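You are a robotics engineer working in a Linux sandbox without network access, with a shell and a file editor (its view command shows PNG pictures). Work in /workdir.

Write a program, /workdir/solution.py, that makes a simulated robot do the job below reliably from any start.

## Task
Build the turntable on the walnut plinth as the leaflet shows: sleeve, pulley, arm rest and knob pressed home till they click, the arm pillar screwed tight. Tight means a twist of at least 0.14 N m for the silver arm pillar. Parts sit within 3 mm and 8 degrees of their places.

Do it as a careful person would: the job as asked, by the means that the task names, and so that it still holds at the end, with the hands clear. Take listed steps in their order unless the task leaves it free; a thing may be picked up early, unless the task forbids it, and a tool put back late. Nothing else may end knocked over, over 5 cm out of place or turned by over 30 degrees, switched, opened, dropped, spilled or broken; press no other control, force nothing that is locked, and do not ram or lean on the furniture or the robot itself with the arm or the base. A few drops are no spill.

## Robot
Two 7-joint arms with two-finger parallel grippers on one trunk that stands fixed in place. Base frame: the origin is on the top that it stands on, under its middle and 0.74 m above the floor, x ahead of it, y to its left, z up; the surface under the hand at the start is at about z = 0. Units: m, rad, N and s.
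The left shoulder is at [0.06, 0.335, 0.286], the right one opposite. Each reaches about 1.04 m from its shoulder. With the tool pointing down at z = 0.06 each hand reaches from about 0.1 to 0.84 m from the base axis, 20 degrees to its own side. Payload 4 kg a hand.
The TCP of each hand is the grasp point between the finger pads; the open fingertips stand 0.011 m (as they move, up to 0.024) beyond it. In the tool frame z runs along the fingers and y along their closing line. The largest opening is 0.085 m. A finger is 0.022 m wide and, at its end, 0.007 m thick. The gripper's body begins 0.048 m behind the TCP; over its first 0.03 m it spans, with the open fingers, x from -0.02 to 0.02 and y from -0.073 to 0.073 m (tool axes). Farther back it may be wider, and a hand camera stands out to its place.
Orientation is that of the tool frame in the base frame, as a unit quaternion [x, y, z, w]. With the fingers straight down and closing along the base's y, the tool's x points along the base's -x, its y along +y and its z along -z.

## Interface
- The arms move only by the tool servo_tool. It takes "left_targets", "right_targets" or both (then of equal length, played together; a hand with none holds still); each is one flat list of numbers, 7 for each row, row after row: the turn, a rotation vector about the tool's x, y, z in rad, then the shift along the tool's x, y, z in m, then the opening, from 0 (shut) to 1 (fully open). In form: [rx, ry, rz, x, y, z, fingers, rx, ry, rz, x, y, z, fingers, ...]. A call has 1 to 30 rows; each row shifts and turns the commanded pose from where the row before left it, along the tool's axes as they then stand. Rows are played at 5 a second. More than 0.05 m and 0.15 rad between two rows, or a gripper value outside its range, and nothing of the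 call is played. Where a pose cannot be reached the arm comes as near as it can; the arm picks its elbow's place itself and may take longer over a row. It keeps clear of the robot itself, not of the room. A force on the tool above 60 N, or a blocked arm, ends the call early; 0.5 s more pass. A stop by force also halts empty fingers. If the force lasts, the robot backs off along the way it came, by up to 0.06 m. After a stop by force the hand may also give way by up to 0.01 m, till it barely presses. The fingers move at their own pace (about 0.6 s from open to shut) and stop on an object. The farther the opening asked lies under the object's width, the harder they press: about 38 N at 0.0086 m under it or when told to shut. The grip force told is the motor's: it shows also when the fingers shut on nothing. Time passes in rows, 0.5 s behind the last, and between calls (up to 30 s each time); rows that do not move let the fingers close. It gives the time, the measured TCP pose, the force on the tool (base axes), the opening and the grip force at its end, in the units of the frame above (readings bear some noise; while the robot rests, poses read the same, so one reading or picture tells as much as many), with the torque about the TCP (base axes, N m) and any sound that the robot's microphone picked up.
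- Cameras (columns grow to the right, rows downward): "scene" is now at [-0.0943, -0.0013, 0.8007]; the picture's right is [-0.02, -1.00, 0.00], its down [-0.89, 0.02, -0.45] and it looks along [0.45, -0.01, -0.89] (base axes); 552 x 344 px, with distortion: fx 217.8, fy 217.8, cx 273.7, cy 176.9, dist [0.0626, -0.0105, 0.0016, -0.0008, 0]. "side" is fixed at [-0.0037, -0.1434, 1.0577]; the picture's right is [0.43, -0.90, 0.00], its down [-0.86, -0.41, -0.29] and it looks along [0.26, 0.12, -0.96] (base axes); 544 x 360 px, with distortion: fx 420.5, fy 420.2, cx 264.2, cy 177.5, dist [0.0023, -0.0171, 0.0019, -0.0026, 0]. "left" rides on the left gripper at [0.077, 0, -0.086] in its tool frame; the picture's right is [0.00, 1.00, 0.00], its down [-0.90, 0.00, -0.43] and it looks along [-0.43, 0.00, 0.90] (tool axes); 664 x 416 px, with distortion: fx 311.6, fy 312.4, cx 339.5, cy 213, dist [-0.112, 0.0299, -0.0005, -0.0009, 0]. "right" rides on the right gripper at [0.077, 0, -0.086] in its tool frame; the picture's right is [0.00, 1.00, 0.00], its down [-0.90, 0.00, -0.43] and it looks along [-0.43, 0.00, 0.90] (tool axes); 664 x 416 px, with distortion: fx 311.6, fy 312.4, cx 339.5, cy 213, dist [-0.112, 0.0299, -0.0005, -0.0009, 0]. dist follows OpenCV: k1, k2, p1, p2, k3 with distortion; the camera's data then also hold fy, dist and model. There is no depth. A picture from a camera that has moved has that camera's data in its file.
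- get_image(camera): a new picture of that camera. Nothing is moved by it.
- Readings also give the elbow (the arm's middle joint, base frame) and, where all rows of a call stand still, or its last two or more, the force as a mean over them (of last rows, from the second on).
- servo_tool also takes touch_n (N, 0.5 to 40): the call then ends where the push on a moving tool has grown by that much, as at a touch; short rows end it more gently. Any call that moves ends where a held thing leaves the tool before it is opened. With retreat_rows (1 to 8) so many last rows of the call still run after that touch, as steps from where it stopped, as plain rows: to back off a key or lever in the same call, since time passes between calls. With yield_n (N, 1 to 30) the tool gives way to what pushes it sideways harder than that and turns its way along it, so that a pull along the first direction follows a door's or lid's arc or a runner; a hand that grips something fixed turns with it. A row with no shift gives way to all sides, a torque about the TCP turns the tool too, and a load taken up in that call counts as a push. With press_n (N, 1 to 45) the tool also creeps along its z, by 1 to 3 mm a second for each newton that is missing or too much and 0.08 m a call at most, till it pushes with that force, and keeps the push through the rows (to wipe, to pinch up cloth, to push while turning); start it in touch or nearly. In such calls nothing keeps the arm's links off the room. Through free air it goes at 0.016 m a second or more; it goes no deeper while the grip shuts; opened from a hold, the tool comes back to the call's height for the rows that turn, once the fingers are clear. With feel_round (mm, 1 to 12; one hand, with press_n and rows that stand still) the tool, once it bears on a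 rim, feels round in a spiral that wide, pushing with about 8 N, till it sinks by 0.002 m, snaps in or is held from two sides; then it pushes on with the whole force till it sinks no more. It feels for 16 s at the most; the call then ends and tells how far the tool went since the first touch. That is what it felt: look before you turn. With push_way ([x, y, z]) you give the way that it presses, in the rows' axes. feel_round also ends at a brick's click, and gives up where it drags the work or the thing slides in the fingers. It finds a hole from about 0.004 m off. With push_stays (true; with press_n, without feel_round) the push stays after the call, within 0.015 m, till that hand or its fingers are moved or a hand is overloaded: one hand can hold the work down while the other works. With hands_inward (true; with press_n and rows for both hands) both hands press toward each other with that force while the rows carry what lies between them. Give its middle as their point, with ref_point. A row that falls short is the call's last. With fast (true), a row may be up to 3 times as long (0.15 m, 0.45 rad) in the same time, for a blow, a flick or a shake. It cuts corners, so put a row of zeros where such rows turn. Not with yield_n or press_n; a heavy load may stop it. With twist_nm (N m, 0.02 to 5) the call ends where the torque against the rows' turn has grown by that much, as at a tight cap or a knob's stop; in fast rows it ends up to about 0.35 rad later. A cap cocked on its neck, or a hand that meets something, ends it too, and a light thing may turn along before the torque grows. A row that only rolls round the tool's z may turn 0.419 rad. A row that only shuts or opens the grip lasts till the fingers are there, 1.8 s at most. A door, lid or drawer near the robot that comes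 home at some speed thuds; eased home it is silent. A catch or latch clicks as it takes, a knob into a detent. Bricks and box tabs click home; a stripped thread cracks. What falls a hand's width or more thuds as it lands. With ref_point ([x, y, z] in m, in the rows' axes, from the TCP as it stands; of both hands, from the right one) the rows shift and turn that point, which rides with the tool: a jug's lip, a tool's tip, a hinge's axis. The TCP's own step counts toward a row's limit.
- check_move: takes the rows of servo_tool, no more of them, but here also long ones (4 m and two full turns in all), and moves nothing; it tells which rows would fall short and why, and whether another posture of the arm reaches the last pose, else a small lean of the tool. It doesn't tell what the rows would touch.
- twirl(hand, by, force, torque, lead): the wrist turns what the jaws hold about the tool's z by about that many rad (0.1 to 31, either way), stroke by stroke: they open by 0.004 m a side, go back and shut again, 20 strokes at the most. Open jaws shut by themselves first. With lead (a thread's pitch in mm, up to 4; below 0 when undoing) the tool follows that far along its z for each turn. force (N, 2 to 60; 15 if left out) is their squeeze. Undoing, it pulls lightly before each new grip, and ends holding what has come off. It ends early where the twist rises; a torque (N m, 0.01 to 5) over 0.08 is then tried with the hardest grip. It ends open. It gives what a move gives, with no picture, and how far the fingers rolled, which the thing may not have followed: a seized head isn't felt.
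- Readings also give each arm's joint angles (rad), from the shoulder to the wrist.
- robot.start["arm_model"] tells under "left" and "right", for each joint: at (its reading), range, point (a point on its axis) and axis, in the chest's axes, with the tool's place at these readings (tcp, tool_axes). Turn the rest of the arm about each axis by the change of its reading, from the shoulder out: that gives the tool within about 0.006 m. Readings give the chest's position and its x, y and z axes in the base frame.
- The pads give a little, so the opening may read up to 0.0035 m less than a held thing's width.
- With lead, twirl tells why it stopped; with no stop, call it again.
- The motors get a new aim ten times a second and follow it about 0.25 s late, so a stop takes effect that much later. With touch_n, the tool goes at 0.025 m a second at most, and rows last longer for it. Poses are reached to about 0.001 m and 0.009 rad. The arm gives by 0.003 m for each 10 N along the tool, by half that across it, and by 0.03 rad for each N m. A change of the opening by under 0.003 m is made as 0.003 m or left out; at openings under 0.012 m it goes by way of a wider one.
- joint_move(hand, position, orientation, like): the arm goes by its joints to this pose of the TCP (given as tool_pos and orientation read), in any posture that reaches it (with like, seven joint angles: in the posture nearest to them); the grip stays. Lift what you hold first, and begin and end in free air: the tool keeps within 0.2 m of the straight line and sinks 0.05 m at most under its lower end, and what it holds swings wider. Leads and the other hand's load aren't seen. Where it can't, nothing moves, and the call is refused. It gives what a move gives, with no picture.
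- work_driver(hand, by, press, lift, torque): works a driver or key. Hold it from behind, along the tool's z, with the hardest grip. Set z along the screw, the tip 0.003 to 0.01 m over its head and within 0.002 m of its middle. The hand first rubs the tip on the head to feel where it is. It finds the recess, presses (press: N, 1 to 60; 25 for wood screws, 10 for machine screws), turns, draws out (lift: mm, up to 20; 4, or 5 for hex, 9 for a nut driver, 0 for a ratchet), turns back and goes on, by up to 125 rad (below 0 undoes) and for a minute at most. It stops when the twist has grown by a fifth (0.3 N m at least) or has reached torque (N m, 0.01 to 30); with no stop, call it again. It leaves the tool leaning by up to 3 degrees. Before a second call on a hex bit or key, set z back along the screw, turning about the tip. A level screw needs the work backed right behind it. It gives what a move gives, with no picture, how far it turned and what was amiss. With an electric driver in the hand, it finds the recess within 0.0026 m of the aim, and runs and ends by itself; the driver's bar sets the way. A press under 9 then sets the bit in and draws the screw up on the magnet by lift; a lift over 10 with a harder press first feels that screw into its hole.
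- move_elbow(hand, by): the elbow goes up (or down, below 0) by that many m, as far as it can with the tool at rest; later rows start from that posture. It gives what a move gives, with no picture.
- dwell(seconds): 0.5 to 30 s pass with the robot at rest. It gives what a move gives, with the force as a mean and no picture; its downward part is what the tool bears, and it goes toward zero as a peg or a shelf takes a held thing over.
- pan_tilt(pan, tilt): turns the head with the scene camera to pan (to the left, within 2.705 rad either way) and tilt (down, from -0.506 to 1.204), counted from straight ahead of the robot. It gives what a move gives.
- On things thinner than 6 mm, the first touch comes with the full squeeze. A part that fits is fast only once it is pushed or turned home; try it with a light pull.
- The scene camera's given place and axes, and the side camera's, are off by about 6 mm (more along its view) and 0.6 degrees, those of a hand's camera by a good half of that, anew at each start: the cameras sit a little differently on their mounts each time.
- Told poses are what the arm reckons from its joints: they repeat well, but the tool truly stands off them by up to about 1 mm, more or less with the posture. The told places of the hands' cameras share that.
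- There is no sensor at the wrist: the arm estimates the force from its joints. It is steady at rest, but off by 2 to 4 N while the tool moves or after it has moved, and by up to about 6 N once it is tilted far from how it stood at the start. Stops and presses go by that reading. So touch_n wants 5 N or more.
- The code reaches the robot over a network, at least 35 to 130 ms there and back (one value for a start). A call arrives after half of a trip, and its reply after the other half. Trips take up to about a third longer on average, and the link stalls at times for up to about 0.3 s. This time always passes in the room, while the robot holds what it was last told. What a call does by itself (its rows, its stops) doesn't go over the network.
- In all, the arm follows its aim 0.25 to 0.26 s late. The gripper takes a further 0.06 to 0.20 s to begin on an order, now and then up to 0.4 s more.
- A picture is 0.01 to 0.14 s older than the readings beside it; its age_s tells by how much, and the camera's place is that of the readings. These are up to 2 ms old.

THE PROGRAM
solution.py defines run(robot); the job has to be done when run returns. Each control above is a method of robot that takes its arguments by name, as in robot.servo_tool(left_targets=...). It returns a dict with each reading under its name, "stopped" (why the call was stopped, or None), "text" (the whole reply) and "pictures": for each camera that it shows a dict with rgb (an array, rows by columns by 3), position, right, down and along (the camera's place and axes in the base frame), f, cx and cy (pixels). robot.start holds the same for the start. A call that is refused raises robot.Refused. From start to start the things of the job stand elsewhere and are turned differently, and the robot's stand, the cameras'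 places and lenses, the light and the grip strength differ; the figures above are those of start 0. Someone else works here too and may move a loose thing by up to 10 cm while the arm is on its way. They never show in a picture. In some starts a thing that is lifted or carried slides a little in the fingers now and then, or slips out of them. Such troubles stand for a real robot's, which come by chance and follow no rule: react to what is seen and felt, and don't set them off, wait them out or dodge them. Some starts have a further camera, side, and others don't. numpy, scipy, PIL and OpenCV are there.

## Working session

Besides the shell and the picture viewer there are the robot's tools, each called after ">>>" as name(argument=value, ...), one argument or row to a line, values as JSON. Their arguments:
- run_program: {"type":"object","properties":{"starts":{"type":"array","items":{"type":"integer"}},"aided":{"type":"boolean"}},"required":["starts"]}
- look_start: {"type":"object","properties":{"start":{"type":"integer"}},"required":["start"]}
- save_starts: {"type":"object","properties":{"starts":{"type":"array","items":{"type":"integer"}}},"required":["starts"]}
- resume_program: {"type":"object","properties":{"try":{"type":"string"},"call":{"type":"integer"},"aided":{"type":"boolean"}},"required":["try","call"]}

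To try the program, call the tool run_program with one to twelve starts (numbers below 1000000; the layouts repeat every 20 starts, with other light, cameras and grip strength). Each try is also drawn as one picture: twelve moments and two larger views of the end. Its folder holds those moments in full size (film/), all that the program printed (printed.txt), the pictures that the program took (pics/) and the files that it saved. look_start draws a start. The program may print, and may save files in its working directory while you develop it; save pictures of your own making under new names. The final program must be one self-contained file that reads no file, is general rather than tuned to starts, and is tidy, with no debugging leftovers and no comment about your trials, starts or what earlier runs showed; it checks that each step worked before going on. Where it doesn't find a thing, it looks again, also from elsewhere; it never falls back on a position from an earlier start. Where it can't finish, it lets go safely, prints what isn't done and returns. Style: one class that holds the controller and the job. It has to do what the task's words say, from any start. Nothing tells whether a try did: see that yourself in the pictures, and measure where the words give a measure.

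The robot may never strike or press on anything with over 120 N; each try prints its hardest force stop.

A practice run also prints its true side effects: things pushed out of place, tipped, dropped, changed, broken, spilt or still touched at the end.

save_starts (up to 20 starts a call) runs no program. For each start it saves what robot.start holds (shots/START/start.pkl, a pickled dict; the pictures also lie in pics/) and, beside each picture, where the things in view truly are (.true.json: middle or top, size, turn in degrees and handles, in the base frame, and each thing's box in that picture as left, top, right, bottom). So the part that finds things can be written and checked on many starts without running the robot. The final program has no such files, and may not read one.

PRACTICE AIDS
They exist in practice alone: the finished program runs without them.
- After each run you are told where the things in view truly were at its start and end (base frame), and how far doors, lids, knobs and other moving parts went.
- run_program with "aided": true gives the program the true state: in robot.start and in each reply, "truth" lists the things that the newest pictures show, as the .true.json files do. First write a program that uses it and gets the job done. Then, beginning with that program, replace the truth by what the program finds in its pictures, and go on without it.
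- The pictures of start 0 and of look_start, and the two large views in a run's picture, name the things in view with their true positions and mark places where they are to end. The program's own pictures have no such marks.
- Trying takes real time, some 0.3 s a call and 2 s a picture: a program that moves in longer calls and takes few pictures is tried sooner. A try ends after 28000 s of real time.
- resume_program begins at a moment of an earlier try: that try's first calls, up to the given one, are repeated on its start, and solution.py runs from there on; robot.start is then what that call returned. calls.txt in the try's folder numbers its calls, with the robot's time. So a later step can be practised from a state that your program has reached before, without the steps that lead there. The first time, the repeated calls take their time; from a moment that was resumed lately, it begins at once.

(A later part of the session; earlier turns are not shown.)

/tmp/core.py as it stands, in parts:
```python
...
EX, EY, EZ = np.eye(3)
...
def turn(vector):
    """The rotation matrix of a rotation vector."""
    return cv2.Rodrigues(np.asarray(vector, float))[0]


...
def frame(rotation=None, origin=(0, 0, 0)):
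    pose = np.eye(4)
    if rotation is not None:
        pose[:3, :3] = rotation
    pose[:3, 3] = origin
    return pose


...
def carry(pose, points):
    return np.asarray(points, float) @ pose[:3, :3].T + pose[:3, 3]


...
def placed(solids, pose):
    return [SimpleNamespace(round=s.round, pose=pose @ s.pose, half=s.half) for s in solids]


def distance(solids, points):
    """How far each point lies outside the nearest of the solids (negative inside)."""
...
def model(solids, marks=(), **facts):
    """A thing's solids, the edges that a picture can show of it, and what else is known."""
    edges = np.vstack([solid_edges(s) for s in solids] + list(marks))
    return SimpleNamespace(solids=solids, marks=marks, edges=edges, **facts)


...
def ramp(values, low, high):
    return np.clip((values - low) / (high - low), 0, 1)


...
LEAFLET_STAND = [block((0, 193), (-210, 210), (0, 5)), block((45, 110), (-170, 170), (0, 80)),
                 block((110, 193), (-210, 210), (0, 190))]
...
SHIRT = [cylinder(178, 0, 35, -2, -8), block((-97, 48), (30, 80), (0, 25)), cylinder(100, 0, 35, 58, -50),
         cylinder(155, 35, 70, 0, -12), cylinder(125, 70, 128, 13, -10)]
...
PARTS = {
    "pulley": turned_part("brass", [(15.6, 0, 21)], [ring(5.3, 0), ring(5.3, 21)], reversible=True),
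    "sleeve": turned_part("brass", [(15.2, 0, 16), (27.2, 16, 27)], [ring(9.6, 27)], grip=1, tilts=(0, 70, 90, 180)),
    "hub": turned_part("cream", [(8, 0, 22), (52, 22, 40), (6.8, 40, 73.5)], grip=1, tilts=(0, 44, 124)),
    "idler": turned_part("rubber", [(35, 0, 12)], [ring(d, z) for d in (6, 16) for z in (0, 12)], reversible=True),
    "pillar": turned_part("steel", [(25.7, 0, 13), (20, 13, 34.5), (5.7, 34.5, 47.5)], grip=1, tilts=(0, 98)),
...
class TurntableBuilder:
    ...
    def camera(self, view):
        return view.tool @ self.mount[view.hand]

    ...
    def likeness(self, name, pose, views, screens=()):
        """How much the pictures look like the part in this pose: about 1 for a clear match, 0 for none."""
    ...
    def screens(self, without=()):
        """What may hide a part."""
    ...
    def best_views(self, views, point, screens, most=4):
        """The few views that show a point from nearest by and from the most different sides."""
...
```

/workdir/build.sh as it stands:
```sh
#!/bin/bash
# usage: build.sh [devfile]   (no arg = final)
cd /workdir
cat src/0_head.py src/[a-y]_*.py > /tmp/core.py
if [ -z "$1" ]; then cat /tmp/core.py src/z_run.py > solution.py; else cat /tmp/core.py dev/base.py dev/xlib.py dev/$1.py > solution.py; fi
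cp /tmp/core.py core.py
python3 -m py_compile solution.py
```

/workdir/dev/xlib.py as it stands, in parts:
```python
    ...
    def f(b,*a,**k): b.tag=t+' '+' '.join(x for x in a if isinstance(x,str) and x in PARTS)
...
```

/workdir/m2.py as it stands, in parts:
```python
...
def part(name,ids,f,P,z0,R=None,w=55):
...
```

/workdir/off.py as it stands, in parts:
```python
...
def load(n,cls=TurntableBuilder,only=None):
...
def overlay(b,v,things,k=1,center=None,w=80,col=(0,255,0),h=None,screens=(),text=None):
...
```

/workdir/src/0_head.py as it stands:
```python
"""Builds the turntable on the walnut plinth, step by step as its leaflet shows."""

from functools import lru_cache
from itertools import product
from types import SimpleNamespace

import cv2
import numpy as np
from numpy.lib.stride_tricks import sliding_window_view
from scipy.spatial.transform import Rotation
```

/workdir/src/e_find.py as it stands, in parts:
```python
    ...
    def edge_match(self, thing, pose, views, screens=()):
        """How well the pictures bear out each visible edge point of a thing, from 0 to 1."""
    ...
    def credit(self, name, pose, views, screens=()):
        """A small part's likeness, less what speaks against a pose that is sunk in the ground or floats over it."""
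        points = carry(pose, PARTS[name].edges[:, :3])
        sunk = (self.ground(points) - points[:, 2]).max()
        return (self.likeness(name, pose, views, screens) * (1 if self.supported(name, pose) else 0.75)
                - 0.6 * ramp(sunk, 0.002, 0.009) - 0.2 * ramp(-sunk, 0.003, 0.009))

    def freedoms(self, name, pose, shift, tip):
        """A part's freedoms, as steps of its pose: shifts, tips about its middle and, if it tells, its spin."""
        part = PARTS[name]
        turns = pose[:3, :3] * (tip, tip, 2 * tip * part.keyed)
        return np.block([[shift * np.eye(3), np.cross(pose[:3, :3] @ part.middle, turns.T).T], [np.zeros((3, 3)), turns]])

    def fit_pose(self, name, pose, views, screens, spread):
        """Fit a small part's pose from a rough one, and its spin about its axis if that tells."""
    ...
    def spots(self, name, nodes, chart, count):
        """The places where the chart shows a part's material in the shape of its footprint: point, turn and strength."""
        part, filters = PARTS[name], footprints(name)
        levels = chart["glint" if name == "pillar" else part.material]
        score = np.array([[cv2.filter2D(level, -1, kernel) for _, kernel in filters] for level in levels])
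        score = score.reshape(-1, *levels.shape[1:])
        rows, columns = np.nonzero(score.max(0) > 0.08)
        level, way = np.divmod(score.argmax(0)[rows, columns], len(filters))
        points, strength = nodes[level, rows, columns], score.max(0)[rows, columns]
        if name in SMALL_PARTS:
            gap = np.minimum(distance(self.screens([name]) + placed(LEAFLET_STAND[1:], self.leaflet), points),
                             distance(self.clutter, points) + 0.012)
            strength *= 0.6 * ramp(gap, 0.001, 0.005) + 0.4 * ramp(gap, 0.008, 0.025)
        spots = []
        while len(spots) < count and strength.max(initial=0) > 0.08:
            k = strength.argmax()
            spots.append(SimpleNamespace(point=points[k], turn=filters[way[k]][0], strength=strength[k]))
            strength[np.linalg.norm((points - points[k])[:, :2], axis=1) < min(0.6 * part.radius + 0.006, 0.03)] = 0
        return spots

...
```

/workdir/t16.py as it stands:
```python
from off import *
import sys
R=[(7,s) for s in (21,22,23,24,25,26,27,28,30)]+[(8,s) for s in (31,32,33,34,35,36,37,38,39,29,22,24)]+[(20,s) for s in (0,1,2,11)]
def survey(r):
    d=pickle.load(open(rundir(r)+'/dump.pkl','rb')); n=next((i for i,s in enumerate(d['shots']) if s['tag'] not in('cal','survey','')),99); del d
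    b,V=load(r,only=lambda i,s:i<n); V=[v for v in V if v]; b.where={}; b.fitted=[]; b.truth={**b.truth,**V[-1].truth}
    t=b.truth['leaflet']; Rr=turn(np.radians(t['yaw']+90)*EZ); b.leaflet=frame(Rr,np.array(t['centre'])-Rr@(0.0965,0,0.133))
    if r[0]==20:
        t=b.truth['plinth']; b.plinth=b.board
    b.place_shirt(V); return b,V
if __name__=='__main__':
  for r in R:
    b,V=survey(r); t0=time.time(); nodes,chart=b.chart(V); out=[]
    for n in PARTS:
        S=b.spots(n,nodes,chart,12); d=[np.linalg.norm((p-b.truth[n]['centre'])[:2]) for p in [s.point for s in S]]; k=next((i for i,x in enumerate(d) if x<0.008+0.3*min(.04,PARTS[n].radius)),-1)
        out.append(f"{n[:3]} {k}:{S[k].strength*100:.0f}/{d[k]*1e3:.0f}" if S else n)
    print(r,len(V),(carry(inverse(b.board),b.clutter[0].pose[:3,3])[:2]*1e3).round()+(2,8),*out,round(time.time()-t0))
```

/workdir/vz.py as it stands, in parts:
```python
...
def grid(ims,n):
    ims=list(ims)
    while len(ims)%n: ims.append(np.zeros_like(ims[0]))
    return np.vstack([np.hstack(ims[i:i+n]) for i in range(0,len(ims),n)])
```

```bash
cd /workdir; cat > t18.py <<'E'
from t16 import *
ALL=pickle.load(open('all.pkl','rb')); RES={**pickle.load(open('/tmp/res0.pkl','rb')),**pickle.load(open('/tmp/res1.pkl','rb'))}; ims=[]
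for k,n in((18,'adapter'),(10,'counterweight'),(11,'pulley'),(13,'sleeve'),(13,'counterweight'),(14,'rest'),(8,'rest')):
    b,V=survey(ALL[k]['run']); c=carry(ALL[k]['where'][n],PARTS[n].middle)
    s,(p,l)=min(RES[k,n],key=lambda f:np.linalg.norm(f[0].point-c)); S=b.screens()
    W=b.best_views(V,c,S+b.clutter[2:],3); print(k,n,((s.point-c)*1e3).round(),round(l,2),len(W),((np.array(b.truth[n]['centre'])-c)*1e3).round(),round(b.likeness(n,ALL[k]['where'][n],W,S),2))
    for v in (W+W+W)[:3]: ims.append(overlay(b,v,[(PARTS[n],p)],2.4,c,45,text=f'{k} {n}'))
cv2.imwrite('v/a.png',grid(ims,6))
E
python3 t18.py
```

```text
18 adapter [ -84. -117.    1.] 0.1 3 [ 0. -0. -0.] 1.25
10 counterweight [ -40. -226.   -9.] 0.54 3 [ 0.  0. -0.] 0.99
11 pulley [-130. -133.   15.] 0.21 3 [-1. -0.  0.] 0.64
13 sleeve [ -27. -242.  -25.] 0.06 3 [-0. -1. -8.] 1.05
13 counterweight [   4. -187.   -9.] 0.18 3 [-0.  0. -0.] 1.04
14 rest [ 1. -3. -2.] 0.32 3 [ 2. -0.  0.] 0.27
8 rest [-1. -6. -2.] 0.25 3 [1. 0. 0.] 0.56
```

View /workdir/v/a.png

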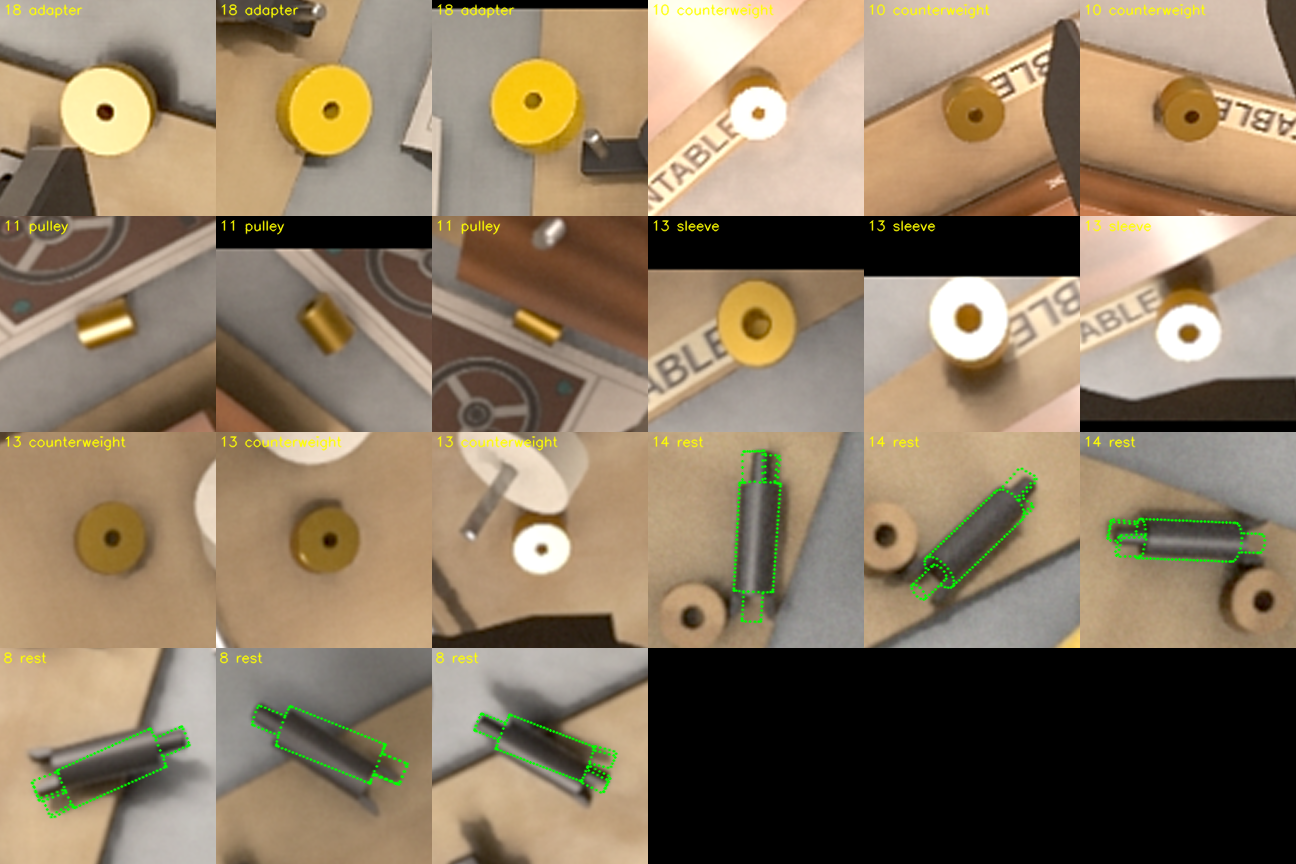

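```bash
cd /workdir; python3 - <<'E'
p='src/e_find.py'; s=open(p).read()
s=s.replace('''            gap = np.minimum(distance(self.screens([name]) + placed(LEAFLET_STAND[1:], self.leaflet), points),
                             distance(self.clutter, points) + 0.012)
            strength *= 0.6 * ramp(gap, 0.001, 0.005) + 0.4 * ramp(gap, 0.008, 0.025)
''','''            gap = distance(self.screens([name]) + placed(LEAFLET_STAND[1:], self.leaflet), points)
            strength *= 0.6 * ramp(gap, 0.001, 0.005) + 0.4 * ramp(gap, 0.008, 0.025)
            strength *= 0.4 + 0.6 * ramp(distance(self.clutter, points), 0.01, 0.025)
''')
open(p,'w').write(s)
E
./build.sh a1; cat > rb.py <<'E'
# build labelled rest set: groups of views + true pose (true centre & tilt, heading/spin fitted)
from off import *
R=[(8,s) for s in (31,32,33,34,35,36,37,38,39,29,22,24)]+[(20,s) for s in (0,1,2,11)]
n='rest'; part=PARTS[n]; SET=[]; ims=[]
for r in R:
    b,V=load(r,only=lambda i,s:s['tag'].split(' ')[-1]==n and (r[0]==8 or s['tag'].startswith('inspect'))); V=[v for v in V if v]; b.where={}; b.clutter=placed(SHIRT,b.board@frame(None,(0.037,-0.53,0)))
    G=[]
    for v in V:
        if G and len(G[-1])<2 and v.id==G[-1][-1].id+1: G[-1].append(v)
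        else: G.append([v])
    seen=set()
    for W in G:
        if len(W)<2 or W[0].truth.get(n)!=W[1].truth[n]: continue
        t=W[-1].truth[n]; c=np.array(t['centre']); S=b.screens()
        if tuple(c.round(2)) in seen: continue
        seen.add(tuple(c.round(2))); F=[]
        for yaw in np.radians(np.arange(0,360,6)):
            Rr=turn(yaw*EZ)@turn(np.radians(t['tilt'])*EY); p=frame(Rr,c-Rr@(0,0,0.0307)); F.append((b.edge_match(model(part.solids[:2]),p,W,S).mean(),p))
        F.sort(key=lambda f:-f[0]); P=[F[0][1],next(p for _,p in F if p[:3,2]@F[0][1][:3,2]<0)]
        fits=[b.fit_pose(n,p,W,S,b.freedoms(n,p,0.0005,0.03)*(1,1,1,1,1,4)) for p in P]; p=max(fits,key=lambda p:b.edge_match(part,p,W,S).mean())
        SET.append((r,[v.id for v in W],p))
        for v in W:
            far=np.linalg.norm(b.camera(v)[:3,3]-c); w=1.2*part.radius*312/far
            ims.append(cv2.resize(overlay(b,v,[(part,p)],90/w,c,w,text=f"{len(SET)-1} {r[1]}:{v.id} {b.credit(n,p,W,S):.2f}"),(180,180)))
pickle.dump(SET,open('rest_set.pkl','wb')); cv2.imwrite('v/a.png',grid(ims,8)); print(len(SET))
E
python3 rb.py
```

```text
24
```

View /workdir/v/a.png

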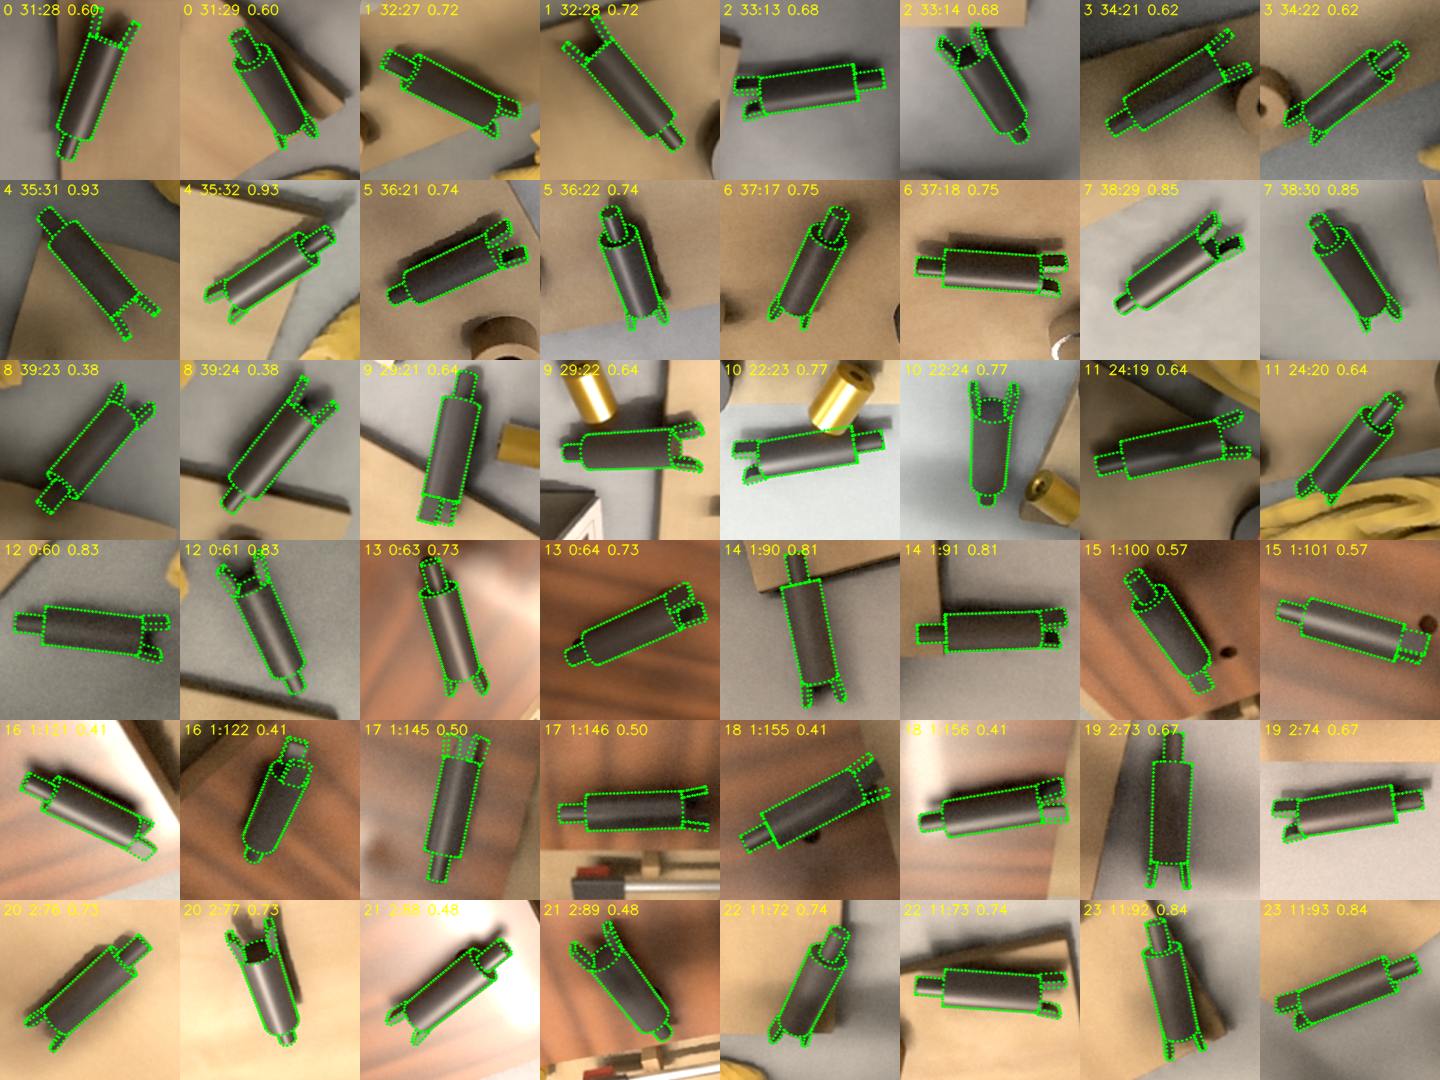

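```bash
cd /workdir; wc -l src/* dev/*; ls runs
```

```text
    11 src/0_head.py
   262 src/a_geo.py
   298 src/b_models.py
   314 src/c_move.py
   268 src/d_see.py
   295 src/e_find.py
   133 src/f_plan.py
   240 src/g_hands.py
   100 src/h_track.py
   155 src/i_job.py
     4 src/z_run.py
     4 dev/a1.py
    53 dev/base.py
    67 dev/xlib.py
  2204 total
002_start0
003_start0
004_start16
005_start0
006_start20
007_start21
007_start22
007_start23
007_start24
007_start25
007_start26
007_start27
007_start28
007_start29
007_start30
008_start22
008_start24
008_start29
008_start31
008_start32
008_start33
008_start34
008_start35
008_start36
008_start37
008_start38
008_start39
009_start0
010_start0
011_start0
012_start0
013_start0
014_start0
015_start0
016_start0
017_start0
018_start0
019_start0
020_start0
020_start1
020_start11
020_start2
```

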